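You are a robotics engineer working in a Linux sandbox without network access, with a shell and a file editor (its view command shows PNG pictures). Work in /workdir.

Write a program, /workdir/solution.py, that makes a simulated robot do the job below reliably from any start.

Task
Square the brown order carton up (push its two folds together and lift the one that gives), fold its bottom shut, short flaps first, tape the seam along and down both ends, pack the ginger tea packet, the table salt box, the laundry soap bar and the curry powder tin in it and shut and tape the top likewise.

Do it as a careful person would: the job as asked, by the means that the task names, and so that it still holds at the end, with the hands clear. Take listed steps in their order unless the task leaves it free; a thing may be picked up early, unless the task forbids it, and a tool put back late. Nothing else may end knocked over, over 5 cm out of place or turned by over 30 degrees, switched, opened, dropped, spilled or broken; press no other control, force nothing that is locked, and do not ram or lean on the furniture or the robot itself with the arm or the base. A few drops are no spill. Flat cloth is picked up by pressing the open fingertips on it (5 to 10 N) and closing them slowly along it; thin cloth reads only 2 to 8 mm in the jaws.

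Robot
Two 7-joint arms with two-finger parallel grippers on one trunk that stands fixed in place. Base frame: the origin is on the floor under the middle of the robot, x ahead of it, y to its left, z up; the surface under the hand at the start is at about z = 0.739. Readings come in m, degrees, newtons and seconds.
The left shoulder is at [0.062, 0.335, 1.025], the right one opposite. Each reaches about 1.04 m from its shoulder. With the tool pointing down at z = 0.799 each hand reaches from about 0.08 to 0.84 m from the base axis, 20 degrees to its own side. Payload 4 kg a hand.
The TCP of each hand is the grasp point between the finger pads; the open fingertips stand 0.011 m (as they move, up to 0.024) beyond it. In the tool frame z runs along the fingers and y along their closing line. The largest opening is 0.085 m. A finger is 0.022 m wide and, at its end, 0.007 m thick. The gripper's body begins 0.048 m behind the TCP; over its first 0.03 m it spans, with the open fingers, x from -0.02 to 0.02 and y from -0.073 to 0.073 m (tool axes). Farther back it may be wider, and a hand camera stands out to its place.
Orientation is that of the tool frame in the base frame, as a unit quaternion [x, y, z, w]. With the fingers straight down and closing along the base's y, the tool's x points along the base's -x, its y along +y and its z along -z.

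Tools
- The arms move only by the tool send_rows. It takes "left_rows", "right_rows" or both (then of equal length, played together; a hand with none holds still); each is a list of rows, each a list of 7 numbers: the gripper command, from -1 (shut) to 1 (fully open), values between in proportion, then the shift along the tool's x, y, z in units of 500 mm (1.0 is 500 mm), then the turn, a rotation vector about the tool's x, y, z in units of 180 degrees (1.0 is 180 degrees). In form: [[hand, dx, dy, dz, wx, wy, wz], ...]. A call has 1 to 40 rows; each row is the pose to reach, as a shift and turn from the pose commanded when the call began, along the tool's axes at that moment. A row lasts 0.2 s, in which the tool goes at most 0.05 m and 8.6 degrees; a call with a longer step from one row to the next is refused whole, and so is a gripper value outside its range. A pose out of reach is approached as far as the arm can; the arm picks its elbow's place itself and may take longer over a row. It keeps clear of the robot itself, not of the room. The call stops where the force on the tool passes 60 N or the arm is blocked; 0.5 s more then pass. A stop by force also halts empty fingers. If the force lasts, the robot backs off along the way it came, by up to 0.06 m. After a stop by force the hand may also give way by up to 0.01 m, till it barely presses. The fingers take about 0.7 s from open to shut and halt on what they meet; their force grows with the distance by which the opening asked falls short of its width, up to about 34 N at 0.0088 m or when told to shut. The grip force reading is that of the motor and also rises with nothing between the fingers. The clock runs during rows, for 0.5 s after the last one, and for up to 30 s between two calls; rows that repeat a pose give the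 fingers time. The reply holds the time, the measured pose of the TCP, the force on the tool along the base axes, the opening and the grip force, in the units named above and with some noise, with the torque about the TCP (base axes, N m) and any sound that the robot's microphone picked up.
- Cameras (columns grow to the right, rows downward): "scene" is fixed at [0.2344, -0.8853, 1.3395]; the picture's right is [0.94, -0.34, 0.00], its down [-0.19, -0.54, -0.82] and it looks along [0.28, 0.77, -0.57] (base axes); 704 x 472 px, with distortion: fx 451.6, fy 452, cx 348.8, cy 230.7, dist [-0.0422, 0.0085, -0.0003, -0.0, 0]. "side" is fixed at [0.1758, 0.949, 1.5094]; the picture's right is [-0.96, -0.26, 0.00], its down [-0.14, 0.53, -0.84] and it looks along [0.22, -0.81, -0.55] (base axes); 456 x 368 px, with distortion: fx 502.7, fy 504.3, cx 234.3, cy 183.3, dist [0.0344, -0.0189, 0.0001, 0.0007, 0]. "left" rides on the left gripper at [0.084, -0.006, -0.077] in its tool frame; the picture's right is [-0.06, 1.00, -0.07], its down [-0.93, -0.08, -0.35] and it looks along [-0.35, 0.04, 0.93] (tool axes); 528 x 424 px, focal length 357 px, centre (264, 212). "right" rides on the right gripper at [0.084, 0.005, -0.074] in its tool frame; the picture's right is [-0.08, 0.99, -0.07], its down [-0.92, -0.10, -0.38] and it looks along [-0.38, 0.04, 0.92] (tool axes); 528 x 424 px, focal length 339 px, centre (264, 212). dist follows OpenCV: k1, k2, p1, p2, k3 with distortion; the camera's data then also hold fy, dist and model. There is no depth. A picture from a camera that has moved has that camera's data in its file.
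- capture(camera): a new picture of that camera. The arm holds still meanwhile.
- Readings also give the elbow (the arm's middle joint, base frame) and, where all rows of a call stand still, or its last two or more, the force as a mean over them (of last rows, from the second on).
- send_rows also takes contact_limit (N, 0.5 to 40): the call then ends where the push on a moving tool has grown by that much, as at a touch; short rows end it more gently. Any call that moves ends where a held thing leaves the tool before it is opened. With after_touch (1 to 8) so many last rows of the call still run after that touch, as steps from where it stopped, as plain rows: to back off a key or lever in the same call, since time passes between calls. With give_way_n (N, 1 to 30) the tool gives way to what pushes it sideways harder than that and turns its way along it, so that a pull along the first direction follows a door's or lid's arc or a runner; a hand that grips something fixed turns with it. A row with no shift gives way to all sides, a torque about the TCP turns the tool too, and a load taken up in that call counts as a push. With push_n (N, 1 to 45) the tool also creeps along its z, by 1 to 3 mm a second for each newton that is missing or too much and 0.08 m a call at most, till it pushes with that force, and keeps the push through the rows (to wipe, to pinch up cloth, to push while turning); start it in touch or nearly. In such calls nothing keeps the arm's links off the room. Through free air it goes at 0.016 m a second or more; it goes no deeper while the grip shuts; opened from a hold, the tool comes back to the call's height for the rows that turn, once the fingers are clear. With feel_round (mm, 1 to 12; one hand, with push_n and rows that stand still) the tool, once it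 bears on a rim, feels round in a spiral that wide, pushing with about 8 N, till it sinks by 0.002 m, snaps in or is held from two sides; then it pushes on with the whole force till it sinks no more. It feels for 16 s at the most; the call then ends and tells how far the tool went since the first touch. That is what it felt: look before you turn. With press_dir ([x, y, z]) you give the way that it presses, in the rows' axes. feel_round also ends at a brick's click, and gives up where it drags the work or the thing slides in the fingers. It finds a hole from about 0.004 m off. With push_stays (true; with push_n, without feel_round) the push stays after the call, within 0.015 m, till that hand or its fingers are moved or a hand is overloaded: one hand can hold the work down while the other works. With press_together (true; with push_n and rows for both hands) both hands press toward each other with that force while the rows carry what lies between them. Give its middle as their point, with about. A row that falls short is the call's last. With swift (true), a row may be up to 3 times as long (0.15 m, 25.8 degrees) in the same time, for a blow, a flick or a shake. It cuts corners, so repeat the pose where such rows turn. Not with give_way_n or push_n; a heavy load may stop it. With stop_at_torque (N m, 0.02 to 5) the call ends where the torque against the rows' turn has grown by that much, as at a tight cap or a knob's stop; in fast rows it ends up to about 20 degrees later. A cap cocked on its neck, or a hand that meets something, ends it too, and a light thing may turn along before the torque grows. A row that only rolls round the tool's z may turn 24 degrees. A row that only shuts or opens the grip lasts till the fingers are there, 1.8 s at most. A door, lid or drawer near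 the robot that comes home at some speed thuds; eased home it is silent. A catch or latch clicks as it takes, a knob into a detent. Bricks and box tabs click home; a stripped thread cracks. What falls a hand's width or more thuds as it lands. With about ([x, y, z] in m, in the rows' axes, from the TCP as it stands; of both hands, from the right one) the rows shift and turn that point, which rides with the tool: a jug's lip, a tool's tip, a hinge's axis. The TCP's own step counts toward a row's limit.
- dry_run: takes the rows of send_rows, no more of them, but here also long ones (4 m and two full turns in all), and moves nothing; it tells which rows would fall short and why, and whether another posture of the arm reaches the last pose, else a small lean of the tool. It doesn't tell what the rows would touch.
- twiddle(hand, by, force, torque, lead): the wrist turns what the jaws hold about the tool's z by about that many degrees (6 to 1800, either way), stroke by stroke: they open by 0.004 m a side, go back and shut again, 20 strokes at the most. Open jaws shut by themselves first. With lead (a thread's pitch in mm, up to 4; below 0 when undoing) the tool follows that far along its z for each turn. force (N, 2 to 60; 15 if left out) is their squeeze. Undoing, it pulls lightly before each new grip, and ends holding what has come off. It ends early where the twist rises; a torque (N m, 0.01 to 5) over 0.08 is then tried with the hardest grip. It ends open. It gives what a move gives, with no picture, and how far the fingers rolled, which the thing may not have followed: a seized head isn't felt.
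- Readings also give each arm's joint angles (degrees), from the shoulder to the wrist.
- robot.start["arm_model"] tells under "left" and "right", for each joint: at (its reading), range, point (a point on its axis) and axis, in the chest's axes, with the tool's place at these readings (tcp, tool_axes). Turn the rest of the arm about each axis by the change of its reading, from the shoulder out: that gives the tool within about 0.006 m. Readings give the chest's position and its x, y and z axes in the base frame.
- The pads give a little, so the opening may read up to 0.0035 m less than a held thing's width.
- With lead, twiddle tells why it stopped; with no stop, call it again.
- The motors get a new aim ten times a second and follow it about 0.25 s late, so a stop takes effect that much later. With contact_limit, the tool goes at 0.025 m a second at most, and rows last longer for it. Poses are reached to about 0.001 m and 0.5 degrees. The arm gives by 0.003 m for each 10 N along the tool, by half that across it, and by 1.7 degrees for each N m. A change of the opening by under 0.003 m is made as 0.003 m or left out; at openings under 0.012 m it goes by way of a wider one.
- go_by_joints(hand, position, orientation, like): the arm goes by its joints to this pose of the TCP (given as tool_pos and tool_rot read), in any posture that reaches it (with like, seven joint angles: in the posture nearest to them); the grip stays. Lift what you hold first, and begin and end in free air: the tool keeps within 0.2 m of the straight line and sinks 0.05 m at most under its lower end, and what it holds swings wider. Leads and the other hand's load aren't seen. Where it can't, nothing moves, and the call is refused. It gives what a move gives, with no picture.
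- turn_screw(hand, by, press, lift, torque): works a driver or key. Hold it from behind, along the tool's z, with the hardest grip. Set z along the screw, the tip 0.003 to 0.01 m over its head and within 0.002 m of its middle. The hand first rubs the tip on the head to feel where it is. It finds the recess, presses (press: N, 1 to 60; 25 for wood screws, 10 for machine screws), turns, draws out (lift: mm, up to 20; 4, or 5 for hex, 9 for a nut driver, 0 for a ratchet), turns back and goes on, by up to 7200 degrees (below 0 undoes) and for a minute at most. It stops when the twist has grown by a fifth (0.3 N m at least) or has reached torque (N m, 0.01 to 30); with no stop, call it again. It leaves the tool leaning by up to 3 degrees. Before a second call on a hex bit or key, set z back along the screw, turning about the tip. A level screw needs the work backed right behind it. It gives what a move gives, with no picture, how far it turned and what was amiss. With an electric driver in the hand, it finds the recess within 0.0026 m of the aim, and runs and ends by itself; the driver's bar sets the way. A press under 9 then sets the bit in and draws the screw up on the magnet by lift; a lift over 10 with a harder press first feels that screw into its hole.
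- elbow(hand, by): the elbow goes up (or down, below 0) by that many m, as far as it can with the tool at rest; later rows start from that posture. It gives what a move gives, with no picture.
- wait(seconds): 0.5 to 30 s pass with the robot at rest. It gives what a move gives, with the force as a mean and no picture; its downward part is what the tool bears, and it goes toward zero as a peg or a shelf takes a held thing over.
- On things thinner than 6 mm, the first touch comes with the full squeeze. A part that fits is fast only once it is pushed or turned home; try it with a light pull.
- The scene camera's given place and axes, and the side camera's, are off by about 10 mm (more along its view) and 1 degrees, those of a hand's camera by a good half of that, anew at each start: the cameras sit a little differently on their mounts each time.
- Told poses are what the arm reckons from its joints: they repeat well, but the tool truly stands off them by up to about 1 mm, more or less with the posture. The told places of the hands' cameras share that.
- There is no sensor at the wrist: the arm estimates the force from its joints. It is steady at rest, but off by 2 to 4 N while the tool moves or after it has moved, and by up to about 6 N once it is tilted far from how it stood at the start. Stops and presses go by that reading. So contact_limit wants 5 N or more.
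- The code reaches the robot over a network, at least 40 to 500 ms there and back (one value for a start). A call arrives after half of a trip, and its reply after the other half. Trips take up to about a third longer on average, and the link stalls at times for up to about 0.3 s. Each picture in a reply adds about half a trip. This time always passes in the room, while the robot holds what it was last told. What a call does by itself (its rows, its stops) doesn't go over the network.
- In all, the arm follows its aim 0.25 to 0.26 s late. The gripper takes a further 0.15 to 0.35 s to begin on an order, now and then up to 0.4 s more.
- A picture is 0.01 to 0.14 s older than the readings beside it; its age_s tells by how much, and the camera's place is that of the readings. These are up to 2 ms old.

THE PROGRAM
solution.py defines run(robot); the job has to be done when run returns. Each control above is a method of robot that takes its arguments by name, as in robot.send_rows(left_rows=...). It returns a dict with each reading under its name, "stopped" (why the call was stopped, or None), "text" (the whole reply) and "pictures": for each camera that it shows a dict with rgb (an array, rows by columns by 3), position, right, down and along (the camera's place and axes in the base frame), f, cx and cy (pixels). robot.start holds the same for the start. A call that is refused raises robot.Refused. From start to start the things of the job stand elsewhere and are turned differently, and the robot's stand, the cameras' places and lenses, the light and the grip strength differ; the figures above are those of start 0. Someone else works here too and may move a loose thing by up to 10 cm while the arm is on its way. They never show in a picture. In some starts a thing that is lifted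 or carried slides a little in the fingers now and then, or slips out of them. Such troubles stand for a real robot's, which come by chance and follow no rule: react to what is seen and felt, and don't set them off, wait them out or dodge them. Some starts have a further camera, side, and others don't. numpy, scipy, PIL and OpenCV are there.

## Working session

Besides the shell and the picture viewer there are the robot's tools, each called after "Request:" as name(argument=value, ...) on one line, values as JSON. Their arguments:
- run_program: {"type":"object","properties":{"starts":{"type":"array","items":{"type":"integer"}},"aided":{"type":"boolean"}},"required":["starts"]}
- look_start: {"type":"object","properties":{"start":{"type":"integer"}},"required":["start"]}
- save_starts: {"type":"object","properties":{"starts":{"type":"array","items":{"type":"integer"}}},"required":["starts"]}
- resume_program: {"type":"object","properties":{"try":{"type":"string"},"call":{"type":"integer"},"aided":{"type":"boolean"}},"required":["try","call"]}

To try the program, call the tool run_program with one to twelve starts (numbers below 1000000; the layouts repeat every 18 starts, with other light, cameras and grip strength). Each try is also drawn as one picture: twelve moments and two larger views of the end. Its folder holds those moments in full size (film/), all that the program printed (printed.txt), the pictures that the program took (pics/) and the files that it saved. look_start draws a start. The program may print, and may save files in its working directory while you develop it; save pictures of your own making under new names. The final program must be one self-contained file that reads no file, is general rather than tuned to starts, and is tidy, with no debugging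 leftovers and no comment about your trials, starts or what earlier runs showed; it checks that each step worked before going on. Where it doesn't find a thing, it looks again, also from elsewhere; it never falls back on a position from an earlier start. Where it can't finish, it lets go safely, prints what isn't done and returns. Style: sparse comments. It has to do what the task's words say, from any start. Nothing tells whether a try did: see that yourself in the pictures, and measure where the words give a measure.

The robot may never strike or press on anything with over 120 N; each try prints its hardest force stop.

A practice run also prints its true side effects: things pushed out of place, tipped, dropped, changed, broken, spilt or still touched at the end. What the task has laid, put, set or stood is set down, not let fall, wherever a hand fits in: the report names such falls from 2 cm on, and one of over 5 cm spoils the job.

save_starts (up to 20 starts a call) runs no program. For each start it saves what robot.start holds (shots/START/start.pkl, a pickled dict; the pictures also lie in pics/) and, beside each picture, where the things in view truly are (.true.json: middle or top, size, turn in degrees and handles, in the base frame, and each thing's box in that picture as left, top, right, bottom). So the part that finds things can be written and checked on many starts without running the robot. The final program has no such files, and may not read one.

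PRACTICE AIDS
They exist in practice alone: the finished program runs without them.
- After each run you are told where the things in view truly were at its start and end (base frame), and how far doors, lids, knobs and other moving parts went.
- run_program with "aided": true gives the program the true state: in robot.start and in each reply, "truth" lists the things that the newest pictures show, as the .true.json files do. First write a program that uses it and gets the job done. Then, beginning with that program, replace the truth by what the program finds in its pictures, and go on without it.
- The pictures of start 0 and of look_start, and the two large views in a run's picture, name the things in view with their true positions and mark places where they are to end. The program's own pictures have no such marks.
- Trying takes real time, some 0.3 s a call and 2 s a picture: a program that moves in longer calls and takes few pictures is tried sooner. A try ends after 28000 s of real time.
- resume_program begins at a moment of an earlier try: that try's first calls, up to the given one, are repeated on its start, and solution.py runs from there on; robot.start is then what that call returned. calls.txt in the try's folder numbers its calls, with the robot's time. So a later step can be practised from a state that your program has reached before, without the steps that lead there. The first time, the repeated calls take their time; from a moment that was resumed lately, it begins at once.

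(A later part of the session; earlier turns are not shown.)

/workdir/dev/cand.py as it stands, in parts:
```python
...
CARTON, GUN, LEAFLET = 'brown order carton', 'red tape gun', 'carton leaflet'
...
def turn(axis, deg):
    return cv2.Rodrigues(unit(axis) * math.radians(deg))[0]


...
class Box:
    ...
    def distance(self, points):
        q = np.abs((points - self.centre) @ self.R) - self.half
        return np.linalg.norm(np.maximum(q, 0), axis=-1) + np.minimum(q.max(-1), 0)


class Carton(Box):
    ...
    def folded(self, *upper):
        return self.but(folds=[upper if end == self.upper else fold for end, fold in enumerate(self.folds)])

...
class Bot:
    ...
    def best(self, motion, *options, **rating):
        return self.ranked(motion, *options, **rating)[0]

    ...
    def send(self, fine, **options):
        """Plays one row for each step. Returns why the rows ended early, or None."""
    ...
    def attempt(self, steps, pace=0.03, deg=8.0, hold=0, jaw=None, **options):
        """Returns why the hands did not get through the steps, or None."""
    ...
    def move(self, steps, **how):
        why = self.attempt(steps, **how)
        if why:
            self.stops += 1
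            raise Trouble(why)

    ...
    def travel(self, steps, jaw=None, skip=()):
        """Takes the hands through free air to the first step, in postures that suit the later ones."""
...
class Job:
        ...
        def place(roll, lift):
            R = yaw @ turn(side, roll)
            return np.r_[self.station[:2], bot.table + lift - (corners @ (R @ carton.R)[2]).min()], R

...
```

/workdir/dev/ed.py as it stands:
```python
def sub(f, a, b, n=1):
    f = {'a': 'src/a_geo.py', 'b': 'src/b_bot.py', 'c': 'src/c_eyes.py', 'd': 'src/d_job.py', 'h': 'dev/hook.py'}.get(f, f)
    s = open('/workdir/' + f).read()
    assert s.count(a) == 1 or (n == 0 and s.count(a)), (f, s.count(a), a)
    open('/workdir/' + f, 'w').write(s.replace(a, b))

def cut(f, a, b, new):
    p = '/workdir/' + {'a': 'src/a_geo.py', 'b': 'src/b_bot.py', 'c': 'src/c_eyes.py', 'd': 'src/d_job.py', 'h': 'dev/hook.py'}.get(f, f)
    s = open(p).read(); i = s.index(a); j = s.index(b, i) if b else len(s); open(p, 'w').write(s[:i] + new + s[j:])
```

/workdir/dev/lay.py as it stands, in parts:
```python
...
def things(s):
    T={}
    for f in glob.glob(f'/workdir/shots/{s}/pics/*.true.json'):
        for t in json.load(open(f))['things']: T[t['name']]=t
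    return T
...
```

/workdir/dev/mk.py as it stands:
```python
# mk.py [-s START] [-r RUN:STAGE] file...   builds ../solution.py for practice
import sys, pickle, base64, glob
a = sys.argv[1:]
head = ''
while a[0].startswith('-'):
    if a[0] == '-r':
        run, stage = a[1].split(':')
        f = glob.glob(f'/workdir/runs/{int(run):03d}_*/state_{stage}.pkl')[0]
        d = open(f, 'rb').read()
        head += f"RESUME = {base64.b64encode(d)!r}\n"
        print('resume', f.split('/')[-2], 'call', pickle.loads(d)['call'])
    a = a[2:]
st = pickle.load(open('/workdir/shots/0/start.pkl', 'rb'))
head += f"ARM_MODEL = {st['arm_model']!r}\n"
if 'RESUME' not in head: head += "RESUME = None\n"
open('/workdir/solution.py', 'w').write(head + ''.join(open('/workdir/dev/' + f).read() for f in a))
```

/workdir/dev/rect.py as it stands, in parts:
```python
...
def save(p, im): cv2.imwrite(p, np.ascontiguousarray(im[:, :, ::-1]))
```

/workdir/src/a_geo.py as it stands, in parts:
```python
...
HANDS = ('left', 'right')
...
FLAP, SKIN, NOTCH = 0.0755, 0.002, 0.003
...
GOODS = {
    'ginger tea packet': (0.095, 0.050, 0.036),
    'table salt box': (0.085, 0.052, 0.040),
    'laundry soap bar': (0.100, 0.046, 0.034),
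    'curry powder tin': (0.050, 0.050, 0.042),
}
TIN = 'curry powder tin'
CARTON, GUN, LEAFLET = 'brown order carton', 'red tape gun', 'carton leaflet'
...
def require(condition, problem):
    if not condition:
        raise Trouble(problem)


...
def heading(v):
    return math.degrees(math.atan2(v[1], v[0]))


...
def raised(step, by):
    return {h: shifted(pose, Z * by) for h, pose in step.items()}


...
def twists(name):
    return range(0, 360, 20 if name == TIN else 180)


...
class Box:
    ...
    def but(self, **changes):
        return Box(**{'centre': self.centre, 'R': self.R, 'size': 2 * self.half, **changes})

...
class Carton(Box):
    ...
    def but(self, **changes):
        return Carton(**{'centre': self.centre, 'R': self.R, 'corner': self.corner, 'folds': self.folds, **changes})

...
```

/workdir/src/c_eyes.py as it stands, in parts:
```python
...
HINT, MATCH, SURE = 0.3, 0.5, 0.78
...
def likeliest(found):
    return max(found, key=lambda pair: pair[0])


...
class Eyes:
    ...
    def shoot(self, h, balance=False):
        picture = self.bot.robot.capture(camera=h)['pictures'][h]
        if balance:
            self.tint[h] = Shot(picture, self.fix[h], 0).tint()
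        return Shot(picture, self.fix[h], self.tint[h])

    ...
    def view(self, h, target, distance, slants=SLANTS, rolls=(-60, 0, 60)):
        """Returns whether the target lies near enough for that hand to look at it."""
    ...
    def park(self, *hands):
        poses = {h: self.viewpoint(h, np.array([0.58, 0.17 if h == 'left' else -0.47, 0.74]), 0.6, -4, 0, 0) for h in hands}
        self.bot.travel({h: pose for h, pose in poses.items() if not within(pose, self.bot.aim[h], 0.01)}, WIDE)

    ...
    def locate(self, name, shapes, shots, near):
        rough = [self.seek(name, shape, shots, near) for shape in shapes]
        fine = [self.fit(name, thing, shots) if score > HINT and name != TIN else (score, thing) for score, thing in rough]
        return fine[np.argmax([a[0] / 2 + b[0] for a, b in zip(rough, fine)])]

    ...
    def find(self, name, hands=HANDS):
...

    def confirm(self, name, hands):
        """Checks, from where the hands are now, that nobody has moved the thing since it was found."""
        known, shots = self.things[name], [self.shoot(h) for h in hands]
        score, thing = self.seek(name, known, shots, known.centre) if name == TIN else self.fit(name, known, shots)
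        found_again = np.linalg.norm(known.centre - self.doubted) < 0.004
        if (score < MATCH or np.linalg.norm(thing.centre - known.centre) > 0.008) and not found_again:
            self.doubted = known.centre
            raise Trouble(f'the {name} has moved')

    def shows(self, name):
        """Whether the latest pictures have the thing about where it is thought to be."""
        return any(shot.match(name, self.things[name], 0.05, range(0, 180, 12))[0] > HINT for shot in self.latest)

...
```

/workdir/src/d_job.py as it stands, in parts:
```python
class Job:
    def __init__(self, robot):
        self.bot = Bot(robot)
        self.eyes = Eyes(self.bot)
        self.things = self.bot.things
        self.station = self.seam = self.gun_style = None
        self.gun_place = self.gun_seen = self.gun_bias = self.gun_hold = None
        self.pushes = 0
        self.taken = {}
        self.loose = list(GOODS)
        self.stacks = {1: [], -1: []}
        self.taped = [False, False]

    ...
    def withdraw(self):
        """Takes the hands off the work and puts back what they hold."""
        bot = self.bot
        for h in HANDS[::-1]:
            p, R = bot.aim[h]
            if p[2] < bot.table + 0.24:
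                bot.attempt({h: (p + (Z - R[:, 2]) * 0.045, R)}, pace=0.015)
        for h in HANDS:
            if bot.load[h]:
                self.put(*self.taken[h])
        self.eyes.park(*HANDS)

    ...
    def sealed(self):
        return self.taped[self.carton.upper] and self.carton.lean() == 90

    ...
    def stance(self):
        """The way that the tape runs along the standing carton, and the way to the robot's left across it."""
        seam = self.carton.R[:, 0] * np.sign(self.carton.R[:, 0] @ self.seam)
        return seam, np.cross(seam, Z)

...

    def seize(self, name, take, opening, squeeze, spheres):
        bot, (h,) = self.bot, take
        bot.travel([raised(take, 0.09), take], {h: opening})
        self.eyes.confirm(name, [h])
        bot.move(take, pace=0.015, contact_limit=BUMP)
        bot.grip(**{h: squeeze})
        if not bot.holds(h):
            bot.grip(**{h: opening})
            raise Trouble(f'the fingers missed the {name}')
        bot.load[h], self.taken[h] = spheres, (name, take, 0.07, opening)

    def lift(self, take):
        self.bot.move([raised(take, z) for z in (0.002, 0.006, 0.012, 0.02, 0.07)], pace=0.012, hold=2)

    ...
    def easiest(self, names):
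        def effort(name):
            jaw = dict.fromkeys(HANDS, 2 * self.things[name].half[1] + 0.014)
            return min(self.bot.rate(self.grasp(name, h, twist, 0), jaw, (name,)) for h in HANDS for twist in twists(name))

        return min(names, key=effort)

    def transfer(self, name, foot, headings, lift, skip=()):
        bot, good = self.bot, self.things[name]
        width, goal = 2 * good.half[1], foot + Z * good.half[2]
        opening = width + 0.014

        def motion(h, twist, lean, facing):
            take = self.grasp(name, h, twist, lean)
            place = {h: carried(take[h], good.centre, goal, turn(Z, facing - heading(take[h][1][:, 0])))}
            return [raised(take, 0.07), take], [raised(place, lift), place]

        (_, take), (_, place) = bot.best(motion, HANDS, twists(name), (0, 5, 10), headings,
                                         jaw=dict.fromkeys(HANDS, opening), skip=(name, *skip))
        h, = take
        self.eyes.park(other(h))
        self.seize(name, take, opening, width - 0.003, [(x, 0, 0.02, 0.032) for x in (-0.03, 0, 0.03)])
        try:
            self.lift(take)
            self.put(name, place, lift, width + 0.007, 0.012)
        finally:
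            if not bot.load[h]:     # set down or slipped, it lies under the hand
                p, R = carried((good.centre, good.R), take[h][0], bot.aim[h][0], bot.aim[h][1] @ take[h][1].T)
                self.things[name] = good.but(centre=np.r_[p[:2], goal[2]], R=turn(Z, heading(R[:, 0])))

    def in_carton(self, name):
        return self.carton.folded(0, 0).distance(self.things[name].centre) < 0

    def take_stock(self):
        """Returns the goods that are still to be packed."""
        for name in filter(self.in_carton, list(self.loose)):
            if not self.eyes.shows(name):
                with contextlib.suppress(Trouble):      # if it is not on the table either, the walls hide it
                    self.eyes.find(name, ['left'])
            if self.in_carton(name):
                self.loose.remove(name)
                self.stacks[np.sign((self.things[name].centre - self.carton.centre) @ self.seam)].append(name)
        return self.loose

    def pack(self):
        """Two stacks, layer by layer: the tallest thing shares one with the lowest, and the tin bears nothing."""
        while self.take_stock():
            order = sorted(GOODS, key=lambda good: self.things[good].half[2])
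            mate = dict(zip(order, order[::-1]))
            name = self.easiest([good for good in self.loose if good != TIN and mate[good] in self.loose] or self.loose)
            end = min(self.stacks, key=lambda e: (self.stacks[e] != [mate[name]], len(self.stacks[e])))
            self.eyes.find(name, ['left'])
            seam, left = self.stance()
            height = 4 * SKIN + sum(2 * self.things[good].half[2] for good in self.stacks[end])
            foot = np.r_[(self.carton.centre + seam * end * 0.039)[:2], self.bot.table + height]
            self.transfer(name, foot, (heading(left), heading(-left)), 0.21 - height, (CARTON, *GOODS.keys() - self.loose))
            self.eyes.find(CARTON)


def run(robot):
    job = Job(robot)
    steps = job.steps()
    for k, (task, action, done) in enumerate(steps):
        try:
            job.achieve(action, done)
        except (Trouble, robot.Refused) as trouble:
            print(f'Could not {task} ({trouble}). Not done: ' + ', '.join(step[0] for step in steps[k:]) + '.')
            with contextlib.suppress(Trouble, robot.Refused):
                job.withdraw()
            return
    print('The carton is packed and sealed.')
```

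```bash
cd /workdir && cat dev/hook.py | cut -c1-200 | head -130; sed -n 1,75p src/a_geo.py
```

```text
import pickle, base64, sys, traceback, time
np.set_printoptions(precision=3, suppress=True, linewidth=200)


def truth(rep):
    t = rep.get('truth')
    if t is None:
        return {}
    if isinstance(t, dict):
        t = t.get('things', t)
    if isinstance(t, dict):
        out = {}
        for v in t.values():
            for a in (v['things'] if isinstance(v, dict) else v):
                out[a['name']] = a
        return out
    return {a['name']: a for a in t}


def carton_truth(T):
    k = 'brown order carton '
    if any(k + n + ' wall' not in T for n in ('right', 'back', 'left')):
        print('   no carton truth', [n[len(k):] for n in T if n.startswith(k)])
        return None
    FR, BR, BL = (np.array(T[k + n + ' wall']['pivot']) for n in ('right', 'back', 'left'))
    R = frame(-unit(T[k + 'back wall']['axis']), BL - BR)
    c = (np.array(T[k + 'right wall']['centre']) + T[k + 'left wall']['centre']) / 2
    return Carton(c, R, T[k + 'right wall']['now'])


def brief(T):
    s = ''
    for n, t in T.items():
        if n.startswith('brown') and 'now' in t:
            short = ''.join(w[0] for w in n.split()[3:])
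            s += f"{short}:{t['now']:.0f} " * (abs(t['now']) > 2.5 and short not in ('bw', 'lw'))
    if CARTON in T: s += f"{T[CARTON]['centre']} y{T[CARTON]['yaw']} t{T[CARTON]['tilt']}"
    return s


BOT = []


class Spy:
    def __init__(self, robot, calls=0):
        self.robot, self.calls, self.start, self.Refused = robot, calls, robot.start, robot.Refused
        self.first, self.T = truth(robot.start), {}

    def __getattr__(self, name):
        def call(**k):
            r = getattr(self.robot, name)(**k)
            self.calls += 1
            self.first = {**truth(r), **self.first}
            st = traceback.extract_stack()[:-1]
            f = [f for f in st if f.name in Job.__dict__][-1:] or st[-1:]
            where = f"{f[0].name}:{SOURCE[f[0].lineno - 1].strip()[:34]}"
            if any(f.name == 'travel' for f in st): where = f[0].name + ':travel'
            if name == 'capture':
                T = self.T = truth(r)
                pickle.dump((k['camera'], T, r.get('pictures', {}).get(k['camera'])), open(f'shot_{self.calls:03d}.pkl', 'wb')) if k['camera'] in HANDS else 0
                if k['camera'] not in HANDS: print(self.calls, 'shot', brief(T) if 'flip_gun' not in WATCH else [T.get(GUN, {}).get(k) for k in ('centre', 'yaw', 'tilt')])
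            else:
                s = ''
                for h in HANDS:
                    if h + '_rows' in k or k.get('hand') == h:
                        F = r.get(h + '_mean force') or r[h + '_wrist_force']
                        s += f" |{h[0]} F{np.round(F).astype(int)} gap{r[h + '_finger_gap'] * 1000:.0f} g{r[h + '_grip_force']:.0f}"
                        if BOT and h + '_rows' in k and 'travel' not in where:
                            p0, R0 = BOT[0].aim[h]
                            d = (np.array(r[h + '_tool_pos']) - p0 - R0 @ np.array(k[h + '_rows'][-1][1:4]) * 0.5) * 1000
                            if np.abs(d).max() > 1.4: s += f' d{np.round(d).astype(int)}'
                        if 'travel' in where or r['stopped']: s += f" q{np.round(r[h + '_joint angles']).astype(int)}"
                print(self.calls, f"{r['t']:.0f}s", where, name * (name != 'send_rows'), s, r['stopped'] or '', r.get('heard') or '')
                if WATCH and f[0].name in WATCH and name == 'send_rows' and 'travel' not in where and 'find' not in where:
                    self.capture(camera=WATCH[0])
            return r
        return call


class Keep(pickle.Pickler):
    def persistent_id(self, o):
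        if isinstance(o, Spy): return 'robot'
        if isinstance(o, type) and globals().get(o.__name__) is o: return o.__name__


def run(robot):
    import io
    spy = Spy(robot)
    sys.__stdout__ = sys.stdout
    OUT = sys.stdout = io.StringIO()
    first = 0
    if RESUME:
        import zlib
        u = pickle.Unpickler(io.BytesIO(zlib.decompress(base64.b64decode(RESUME))))
        u.persistent_load = lambda k: spy if k == 'robot' else globals()[k]
        spy.calls, first, job = u.load()
    else:
        job = Job(spy)
    if hasattr(job, 'slope'): job.gun_style = job.slope, dict(GRASPS)[job.slope]
    BOT.append(job.bot)
    for i, (name, action, done) in list(enumerate(job.steps()))[first:LAST + 1] + [(min(LAST + 1, 14), ('end', 0, lambda: 1))]:
        job.eyes.overview = job.eyes.latest = []
        if i: job.eyes.seen = np.float32(job.eyes.seen > 0.5)
        with open(f'state_{i}_{spy.calls}.pkl', 'wb') as f:
            Keep(f).dump((spy.calls, i, job))
        print('=====', i, name, 'call', spy.calls, 'cpu', round(time.process_time()))
        try:
            job.achieve(action, done)
        except Exception:
            print('FAILED', traceback.format_exc()[-700:])
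            break
    spy.capture(camera='scene')
    sys.stdout = sys.__stdout__
    print('reached', i, name, 'setbacks', OUT.getvalue().count('Setback'))
    open('log.txt', 'w').write(OUT.getvalue())
    pickle.dump((spy.first, vars(job.eyes.top)), open('first.pkl', 'wb'))


def why(self, steps, jaw, skip, margin=0.02, onward=False):
    out, bodies = [], []
    for h, poses in by_hand(steps).items():
        resting = all(pose is self.aim[h] for pose in poses)
        poses = poses[:1] if resting else poses
        strain, q, elbows = self.arm[h].plan(poses, self.joints(h) if onward else None)
        points, radii = self.spheres(h, poses, elbows, (jaw or {}).get(h, self.jaw[h]))
        bodies.append((points, radii))
        if resting: continue
        room = Arm.LIMITS - np.abs(q); k, j = np.unravel_index(room.argmin(), room.shape)
"""Erects, tapes, packs and seals the order carton. Lengths are in metres, angles in degrees."""
import contextlib
import itertools
import math
import re

import cv2
import numpy as np
from scipy.optimize import least_squares
from scipy.spatial.transform import Rotation

X, Y, Z = np.eye(3)
HANDS = ('left', 'right')
OPEN = 0.085
WIDE, SHUT = dict.fromkeys(HANDS, OPEN), dict.fromkeys(HANDS, 0.0)

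# Carton, measured from its middle to the middle of the board.
HALF_LENGTH, HALF_WIDTH = 0.107, 0.077
SHORT_HINGE, LONG_HINGE = 0.0468, 0.0507
FLAP, SKIN, NOTCH = 0.0755, 0.002, 0.003
FLAT_MIDDLE, FLAT_TOP = 0.0065, {'left': 0.0097, 'right': 0.0132}

GOODS = {
    'ginger tea packet': (0.095, 0.050, 0.036),
    'table salt box': (0.085, 0.052, 0.040),
    'laundry soap bar': (0.100, 0.046, 0.034),
    'curry powder tin': (0.050, 0.050, 0.042),
}
TIN = 'curry powder tin'
CARTON, GUN, LEAFLET = 'brown order carton', 'red tape gun', 'carton leaflet'

# Tape gun in its own axes: x to the nose, y to the side of the roll, z off the steel plate.
GUN_SIZE = (0.307, 0.125, 0.058)
HANDLE = np.array([-0.034, -0.018, 0.0])    # held right behind the roll, or the nose droops
GRASPS = (95, 0), (90, 0), (80, -0.003), (70, -0.007)    # slopes, and slides that keep the fingertips off the roll
GUN_RESTS = (0.029, 0, 0), (0.029, 4, 180), (0.045, 6.6, 90)    # height, pitch and roll on its plate, roll and edge
GUN_GRIP = (-0.087, -0.018, 0.0), (0.132, 0.020, 0.030)
BUTT, PLATE_CORNER = np.array([-0.125, -0.018, 0.0]), (-0.037, 0.024)
ROLL, NOSE = np.array([0.036, 0.009, 0.0]), np.array([0.152, -0.05, -0.029])
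HUB, HUB_RADIUS, ROLL_RADIUS = ROLL + Z * 0.025, 0.037, 0.054
ROLLER, ROLLER_RADIUS = np.array([0.1415, -0.050, 0.0]), 0.012
GUN_SPHERES = [(0.036, 0.009, 0, 0.056), (0.13, -0.04, 0, 0.03), (0.09, -0.03, 0, 0.035), (-0.135, -0.018, 0, 0.022),
               (-0.09, -0.018, 0, 0.022)]

HANDY = np.array([0.50, -0.14])     # where both hands work best
WORK_AREA = (0.30, 0.50, 0.4)
OFF_TABLE = {'left': 0.0016, 'right': 0.006}    # of the fingertips, as they push the folds
STANCES = range(-15, 46, 10), (0, 90, -90)      # leans and rolls of a hand that presses on the flat carton
TRIES = 5
TAB = 0.043                         # tape down each end
# How far the hands aim past a surface; the give of the arms turns that into a push.
DRAG, CLAMP, HOLD_DOWN, WALL_PRESS, TOP_PRESS = 0.006, 0.005, 0.014, 0.009, 0.004
ROLLER_GIVE = 0.0065
BUMP = 10                           # newtons


class Trouble(Exception):
    pass


def require(condition, problem):
    if not condition:
        raise Trouble(problem)


def unit(v):
    v = np.asarray(v, float)
    return v / np.linalg.norm(v)


def cos_sin(deg):
    return math.cos(math.radians(deg)), math.sin(math.radians(deg))


def swung(a, b, deg):
```

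```bash
cd /workdir && ls runs/096_start3071 | head; sed -n 385,440p runs/096_start3071/calls.txt | cut -c1-110 | head -60; ls runs/096_start3071/pics | grep png | tail -40 | tr '\n' ' '; ls -d runs/09* runs/08* | tr '\n' ' '
```

```text
calls.txt
film
film.png
pics
printed.txt
solution.py
385 973.1 s send_rows
386 975.9 s send_rows
387 976.9 s send_rows
388 981.1 s send_rows
389 981.3 s capture
390 981.7 s capture
391 984.7 s send_rows
392 984.9 s capture
393 989.5 s send_rows
394 996.9 s send_rows
395 998.8 s elbow
396 999.0 s capture
397 1003.5 s send_rows
398 1005.1 s send_rows
399 1008.0 s send_rows
400 1012.3 s send_rows
401 1014.0 s send_rows
402 1021.4 s send_rows
403 1022.7 s send_rows
404 1025.8 s send_rows
405 1035.2 s send_rows
406 1036.3 s send_rows
407 1038.7 s elbow
408 1039.6 s send_rows
409 1043.9 s send_rows
410 1044.1 s capture
411 1044.5 s capture
412 1048.4 s send_rows
413 1048.6 s capture
414 1053.0 s send_rows
415 1057.0 s send_rows
416 1058.4 s elbow
417 1058.6 s capture
418 1063.1 s send_rows
419 1069.0 s send_rows
420 1071.4 s send_rows
421 1073.3 s send_rows
422 1076.9 s send_rows
423 1080.2 s send_rows
424 1084.5 s send_rows
425 1084.7 s capture
426 1085.1 s capture
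427 1088.2 s send_rows
428 1088.4 s capture
429 1092.7 s send_rows
430 1096.9 s send_rows
431 1097.1 s capture
432 1101.7 s send_rows
433 1107.6 s send_rows
434 1110.5 s send_rows
435 1115.1 s send_rows
436 1116.0 s send_rows
437 1123.5 s send_rows
438 1125.4 s send_rows
439 1128.8 s send_rows
440 1129.7 s send_rows
380_right.png 392_left.png 393_right.png 402_left.png 403_right.png 405_left.png 410_left.png 422_left.png 423_right.png 427_left.png 430_left.png 442_left.png 443_right.png 446_left.png 450_left.png 465_left.png 466_right.png 468_left.png 472_left.png 480_left.png 481_right.png 483_left.png 487_left.png 499_left.png 500_right.png 503_left.png 504_right.png 526_right.png 529_right.png 531_right.png 534_right.png 536_right.png 539_right.png 541_right.png 543_right.png 588_left.png 589_right.png 592_right.png 596_left.png 597_right.png runs/080_start3012 runs/081_start204 runs/081_start246 runs/081_start3007 runs/081_start3012 runs/082_start3012 runs/083_start3016 runs/083_start3017 runs/083_start3018 runs/083_start3019 runs/083_start3020 runs/083_start3021 runs/083_start3022 runs/083_start3023 runs/083_start3024 runs/083_start3025 runs/084_start3026 runs/084_start3027 runs/084_start3028 runs/084_start3029 runs/084_start3030 runs/084_start3031 runs/084_start3032 runs/084_start3033 runs/085_start3026 runs/086_start3026 runs/087_start3044 runs/087_start3045 runs/087_start3046 runs/087_start3047 runs/087_start3048 runs/087_start3049 runs/087_start3050 runs/087_start3051 runs/087_start3052 runs/087_start3053 runs/088_start3044 runs/089_start3044 runs/090_start3054 runs/090_start3055 runs/090_start3056 runs/090_start3057 runs/090_start3058 runs/090_start3059 runs/090_start3060 runs/090_start3061 runs/090_start3062 runs/090_start3063 runs/091_start3059 runs/092_start3063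 runs/093_start3063 runs/094_start3063 runs/095_start3054 runs/095_start3059 runs/096_start3064 runs/096_start3065 runs/096_start3066 runs/096_start3067 runs/096_start3068 runs/096_start3069 runs/096_start3070 runs/096_start3071 runs/096_start3072 runs/096_start3073 
```

```bash
cd /workdir && python3 -c "
from PIL import Image
fs='472_left 480_left 481_right 483_left 487_left 499_left 500_right 503_left 504_right'.split()
W=Image.new('RGB',(3*440,3*354))
for i,f in enumerate(fs):
    W.paste(Image.open(f'runs/096_start3071/pics/{f}.png').convert('RGB').resize((440,354)),(i%3*440,i//3*354))
W.save('dev/m.png')"
```

```text
(no output)
```

View /workdir/dev/m.png

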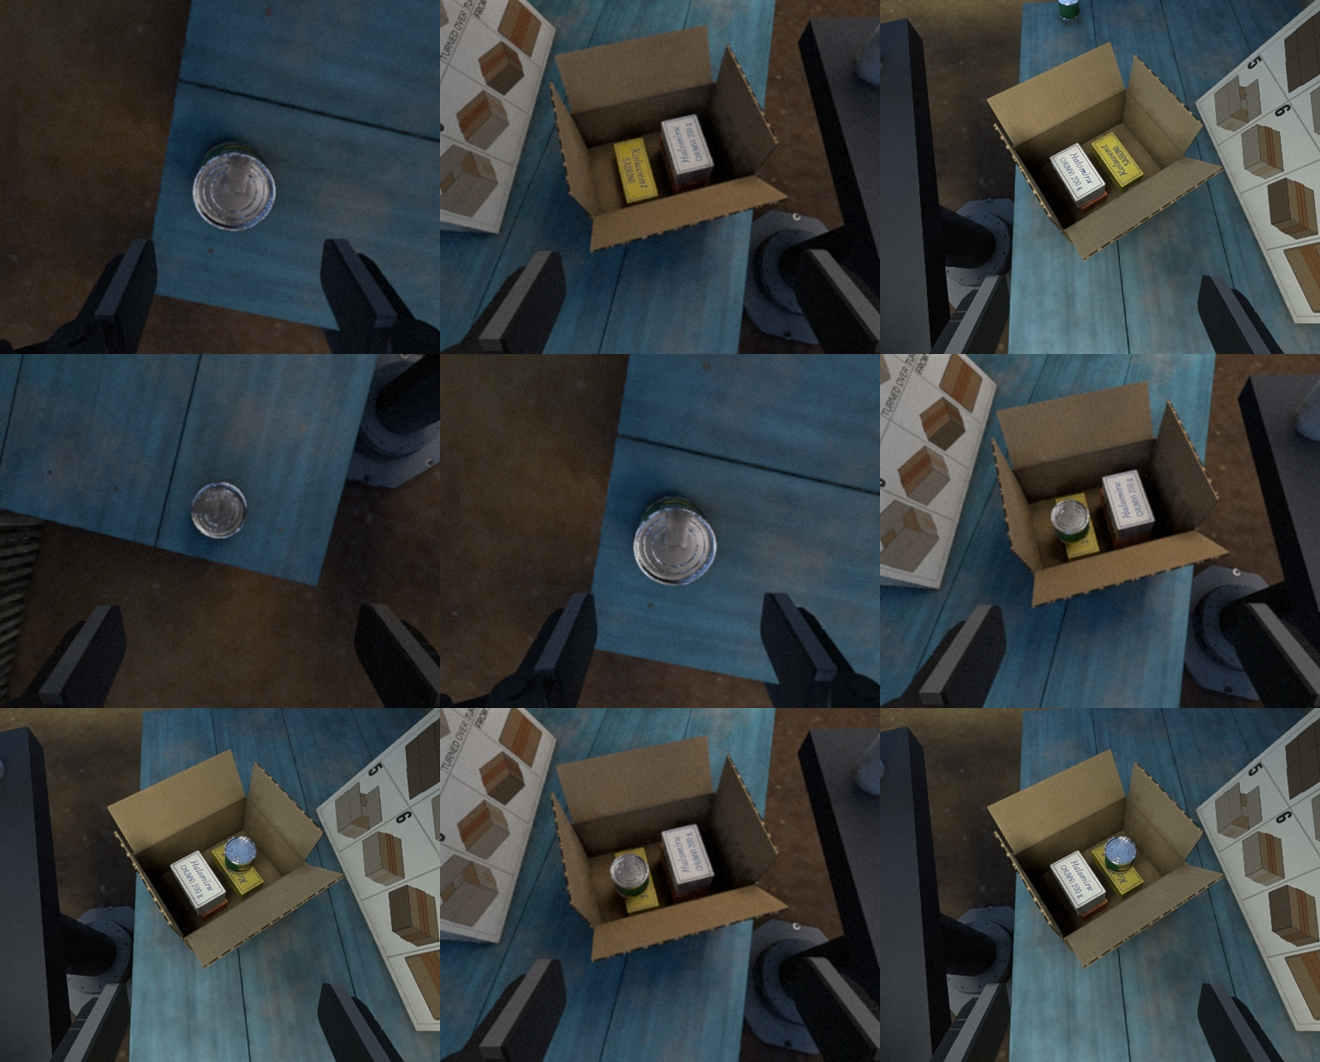

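```bash
cd /workdir && cat > /tmp/e.py <<'EOF'
exec(open('dev/ed.py').read())
sub('c', '''    def confirm(self, name, hands):''', '''    def peer(self, name, feet):
        """Finds a good that has fallen into the carton, onto about one of these places."""
        carton = self.things[CARTON]
        self.park('right')
        self.view('left', carton.centre, 0.36, (0, 12))
        shots, found = [self.shoot('left')], []
        for foot in feet:
            shapes = [shape.but(centre=foot + Z * shape.half[2]) for shape in self.shapes(name)]
            score, thing = self.locate(name, shapes, shots, foot)
            found.append((score - 3 * np.linalg.norm((thing.centre - foot)[:2]), thing))
        score, thing = likeliest(found)
        require(score > HINT and carton.contains(thing.centre), f'the {name} is not to be seen')
        self.things[name] = thing

    def confirm(self, name, hands):''')
sub('d', '''        self.loose = list(GOODS)
''', '''        self.loose = list(GOODS)
        self.retakes = dict.fromkeys(GOODS, 2)
''')
sub('d', '''            if p[2] < bot.table + 0.24:
                bot.attempt({h: (p + (Z - R[:, 2]) * 0.045, R)}, pace=0.015)
''', '''            deep = CARTON in self.things and self.carton.contains(p + Z * 0.09)
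            if p[2] < bot.table + 0.24:
                bot.attempt({h: (p + (Z - R[:, 2]) * 0.045 + Z * DEPTH * deep, R)}, pace=0.015)
''')
sub('d', '''    def seize(self, name, take, opening, squeeze, spheres):
        bot, (h,) = self.bot, take
        bot.travel([raised(take, 0.09), take], {h: opening})''', '''    def seize(self, name, take, opening, squeeze, spheres, depth=0):
        bot, (h,) = self.bot, take
        bot.travel([raised(take, depth + 0.09), take], {h: opening})''')
sub('d', '''(name, take, 0.07, opening)

    def lift(self, take):
        self.bot.move([raised(take, z) for z in (0.002, 0.006, 0.012, 0.02, 0.07)], pace=0.012, hold=2)''', '''(name, take, depth + 0.07, opening)

    def lift(self, take, depth=0):
        self.bot.move([raised(take, z) for z in (0.002, 0.006, 0.012, 0.02, depth + 0.07)], pace=0.012, hold=2)''')
sub('d', '''        opening = width + 0.014

        def motion(h, twist, lean, facing):''', '''        opening, depth = width + 0.014, DEPTH * self.in_carton(name)

        def motion(h, twist, lean, facing):''')
sub('d', '''            return [raised(take, 0.07), take], [raised(place, lift), place]

        (_, take), (_, place) = bot.best(motion, HANDS, twists(name), (0, 5, 10), headings,''', '''            return [raised(take, depth + 0.07), take], [raised(place, lift), place]

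        (_, take), (_, place) = bot.best(motion, HANDS, (0, 180) if depth else twists(name), (0, 5, 10), headings,''')
sub('d', '''for x in (-0.03, 0, 0.03)])
        try:
            self.lift(take)''', '''for x in (-0.03, 0, 0.03)], depth)
        try:
            self.lift(take, depth)''')
cut('d', '    def in_carton(self, name):', 'def run(robot):', '''    def in_carton(self, name):
        return self.carton.contains(self.things[name].centre)

    def stack_top(self, end):
        height = 4 * SKIN + sum(2 * self.things[good].half[2] for good in self.stacks[end])
        return np.r_[(self.carton.centre + self.stance()[0] * end * 0.039)[:2], self.bot.table + height]

    def take_stock(self):
        """Returns the goods that are still to be packed. One that slipped into the carton is to be taken up again."""
        for name in [good for good in self.loose if self.in_carton(good) and not self.retakes.get(good)]:
            if not self.eyes.shows(name):
                with contextlib.suppress(Trouble):      # if it is not on the table either, the walls hide it
                    self.eyes.find(name, ['left'])
            if self.in_carton(name):
                self.loose.remove(name)
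                self.stacks[np.sign((self.things[name].centre - self.carton.centre) @ self.seam)].append(name)
        return self.loose

    def look_for(self, name):
        looks = [lambda: self.eyes.find(name, ['left']), lambda: self.eyes.peer(name, map(self.stack_top, self.stacks))]
        if self.in_carton(name):
            self.retakes[name] -= 1
            looks.reverse()
        try:
            looks[0]()
        except Trouble:
            looks[1]()

    def pack(self):
        """Two stacks, layer by layer: the tallest thing shares one with the lowest, and the tin bears nothing."""
        while self.take_stock():
            order = sorted(GOODS, key=lambda good: self.things[good].half[2])
            mate = dict(zip(order, order[::-1]))
            lower = [good for good in self.loose if good != TIN and mate[good] in self.loose]
            name = self.easiest(list(filter(self.in_carton, self.loose)) or lower or self.loose)
            self.look_for(name)
            foot = self.stack_top(min(self.stacks, key=lambda e: (self.stacks[e] != [mate[name]], len(self.stacks[e]))))
            _, left = self.stance()
            self.transfer(name, foot, (heading(left), heading(-left)), self.bot.table + 0.21 - foot[2],
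                          (CARTON, *GOODS.keys() - self.loose))
            self.retakes.pop(name, None)
            self.eyes.find(CARTON)


''')
sub('d', '''    print('The carton is packed and sealed.')''', '''    for name in job.retakes:
        print(f'The {name} slipped into the carton and could not be taken up again.')
    print('The carton is packed and sealed.')''')
sub('a', '''TAB = 0.043                         # tape down each end
''', '''TAB = 0.043                         # tape down each end
DEPTH = 0.13                        # how much farther a hand has to rise from within the carton
''')
EOF
python3 /tmp/e.py; cat dev/ed.py; grep -n "class Box" -A75 src/a_geo.py; grep -n "def twists" -A3 src/a_geo.py; tail -20 src/d_job.py
```

```text
def sub(f, a, b, n=1):
    f = {'a': 'src/a_geo.py', 'b': 'src/b_bot.py', 'c': 'src/c_eyes.py', 'd': 'src/d_job.py', 'h': 'dev/hook.py'}.get(f, f)
    s = open('/workdir/' + f).read()
    assert s.count(a) == 1 or (n == 0 and s.count(a)), (f, s.count(a), a)
    open('/workdir/' + f, 'w').write(s.replace(a, b))

def cut(f, a, b, new):
    p = '/workdir/' + {'a': 'src/a_geo.py', 'b': 'src/b_bot.py', 'c': 'src/c_eyes.py', 'd': 'src/d_job.py', 'h': 'dev/hook.py'}.get(f, f)
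    s = open(p).read(); i = s.index(a); j = s.index(b, i) if b else len(s); open(p, 'w').write(s[:i] + new + s[j:])
181:class Box:
182-    def __init__(self, centre, R, size):
183-        self.centre, self.R, self.half = np.array(centre, float), R, np.array(size) / 2
184-
185-    def but(self, **changes):
186-        return Box(**{'centre': self.centre, 'R': self.R, 'size': 2 * self.half, **changes})
187-
188-    def spine(self):
189-        return self.centre + np.outer((-1, 0, 1), self.R[:, 0] * (self.half[0] - self.half[1]))
190-
191-    def distance(self, points):
192-        q = np.abs((points - self.centre) @ self.R) - self.half
193-        return np.linalg.norm(np.maximum(q, 0), axis=-1) + np.minimum(q.max(-1), 0)
194-
195-
196-class Carton(Box):
197-    """Axes: along the seam, across it, bottom to top. folds: of the (short, long) flaps at the bottom and the top."""
198-
199-    def __init__(self, centre, R, corner=90, folds=((0, 0), (0, 0))):
200-        self.corner, self.folds, self.upper = corner, folds, int(R[2, 2] > 0.5)
201-        super().__init__(centre, R, 2 * np.abs(self.panels()).max((0, 1)) + 2 * SKIN)
202-
203-    def but(self, **changes):
204-        return Carton(**{'centre': self.centre, 'R': self.R, 'corner': self.corner, 'folds': self.folds, **changes})
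205-
206-    def folded(self, *upper):
207-        return self.but(folds=[upper if end == self.upper else fold for end, fold in enumerate(self.folds)])
208-
209-    def sheared(self, corner):
210-        """With that corner angle, and the front wall where it is."""
211-        shift = (swung(-X, Y, corner) - swung(-X, Y, self.corner)) * (HALF_WIDTH - SKIN)
212-        return self.but(centre=self.centre + self.R @ shift, corner=corner)
213-
214-    def lean(self):
215-        """How far the upper long flaps are folded in."""
216-        return self.folds[self.upper][1]
217-
218-    def top(self):
219-        return self.centre + Z * (LONG_HINGE + SKIN)
220-
221-    def panels(self):
222-        length, width = X * (HALF_LENGTH - SKIN), swung(-X, Y, self.corner) * (HALF_WIDTH - SKIN)
223-        quads = []
224-        for kind, (middle, half, hinge) in enumerate([(length, width, SHORT_HINGE), (width, -length, LONG_HINGE)]):
225-            inward = unit(np.cross(Z, half))
226-            middle = middle - inward * SKIN
227-            spans = [(-Z * hinge, Z * hinge, half)]
228-            spans += [(end * hinge, end * hinge + swung(end, inward, fold[kind]) * FLAP, half - unit(half) * NOTCH)
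229-                      for end, fold in zip((-Z, Z), self.folds)]
230-            quads += [middle + [a - side, a + side, b + side, b - side] for a, b, side in spans]
231-        return np.concatenate([quads, np.array(quads) * [-1, -1, 1]])
232-
233-
234-class Arm:
235-    """Shoulder, elbow and wrist model of one arm, to tell how well it reaches a chain of poses."""
236-    SWIVELS = np.arange(-40, 91, 10)
237-    LIMITS = np.array([175, 126, 175, 145, 175, 117, 175.0])
238-
239-    def __init__(self, hand, start):
240-        model = start['arm_model'][hand]
241-        points = np.array(model['point']) + start['chest position']
242-        self.side = 1 if hand == 'left' else -1
243-        self.shoulder = np.r_[points[0, :2], points[1, 2]]
244-        self.upper = np.linalg.norm(points[3] - points[1])
245-        self.fore = np.linalg.norm(points[5] - points[3])
246-        self.hand = np.linalg.norm(np.array(model['tcp']) - model['point'][5])
247-
248-    def orientation(self, q):
249-        s = self.side
250-        return (turn(Z, -s * q[0]) @ turn(Y, q[1]) @ turn(Z, s * q[2]) @ turn(Y, q[3])
251-                @ turn(Z, s * q[4]) @ turn(Y, q[5]) @ turn(Z, s * q[6] + 180))
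252-
253-    def postures(self, poses):
254-        """Joint angles, elbow places and degrees of room for each pose and each swivel of the elbow."""
255-        def euler(M):
256-            return np.degrees([np.arctan2(M[..., 1, 2], M[..., 0, 2]), np.arccos(np.clip(M[..., 2, 2], -1, 1)),
154:def twists(name):
155-    return range(0, 360, 20 if name == TIN else 180)
156-
157-
            self.transfer(name, foot, (heading(left), heading(-left)), self.bot.table + 0.21 - foot[2],
                          (CARTON, *GOODS.keys() - self.loose))
            self.retakes.pop(name, None)
            self.eyes.find(CARTON)


def run(robot):
    job = Job(robot)
    steps = job.steps()
    for k, (task, action, done) in enumerate(steps):
        try:
            job.achieve(action, done)
        except (Trouble, robot.Refused) as trouble:
            print(f'Could not {task} ({trouble}). Not done: ' + ', '.join(step[0] for step in steps[k:]) + '.')
            with contextlib.suppress(Trouble, robot.Refused):
                job.withdraw()
            return
    for name in job.retakes:
        print(f'The {name} slipped into the carton and could not be taken up again.')
    print('The carton is packed and sealed.')
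```

```bash
cd /workdir && cat > /tmp/e.py <<'EOF'
exec(open('dev/ed.py').read())
sub('a', '''    def panels(self):''', '''    def contains(self, point):
        return bool(self.upper and self.folded(0, 0).distance(point) < 0)

    def panels(self):''')
sub('c', '''        shots, found = [self.shoot('left')], []
        for foot in feet:
            shapes = [shape.but(centre=foot + Z * shape.half[2]) for shape in self.shapes(name)]''', '''        shots, across, found = [self.shoot('left')], turn(Z, heading(carton.R[:, 1])), []
        for foot in feet:
            shapes = [shape.but(centre=foot + Z * shape.half[2], R=across) for shape in self.shapes(name)]''')
EOF
python3 /tmp/e.py
cat > dev/x_drop.py <<'EOF'

_put, DROPPED = Job.put, []
def put(self, name, place, height, opening, leeway=0.04):
    bot, (h,) = self.bot, place
    if name != GUN and name not in DROPPED and self.carton.contains(place[h][0]):
        DROPPED.append(name)
        bot.travel([raised(place, height), place], skip=(name,))
        bot.move(raised(place, height * np.random.uniform(0.5, 1)), pace=0.01)
        bot.jaw[h] = opening
        bot.send([{h: bot.aim[h]}] * 4)
    return _put(self, name, place, height, opening, leeway)
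Job.put = put
_peer, _locate = Eyes.peer, Eyes.locate
def peer(self, name, feet):
    def locate(self, *a):
        r = _locate(self, *a)
        print('  PEER', name, 'foot', a[-1], 'score', round(float(r[0]), 2), r[1].centre, round(heading(r[1].R[:, 0])), r[1].half * 2)
        return r
    Eyes.locate = locate
    try:
        return _peer(self, name, feet)
    finally:
        Eyes.locate = _locate
        t = self.bot.robot.T.get(name, {})
        print('  PEER truth', [t.get(k) for k in ('centre', 'yaw', 'tilt')])
Eyes.peer = peer
EOF
for r in runs/09[1-5]* runs/08[5689]* runs/083_start3016; do echo $r $(find $r -name 'state_11_*' | sed 's/.*\///'); done
```

```text
runs/091_start3059
runs/092_start3063
runs/093_start3063
runs/094_start3063
runs/095_start3054
runs/095_start3059
runs/085_start3026
runs/086_start3026 state_11_415.pkl
runs/088_start3044
runs/089_start3044
runs/083_start3016
```

```bash
cd /workdir && ./mk.py -l 11 dev/x_drop.py && python3 -m py_compile solution.py
```

```text
(no output)
```

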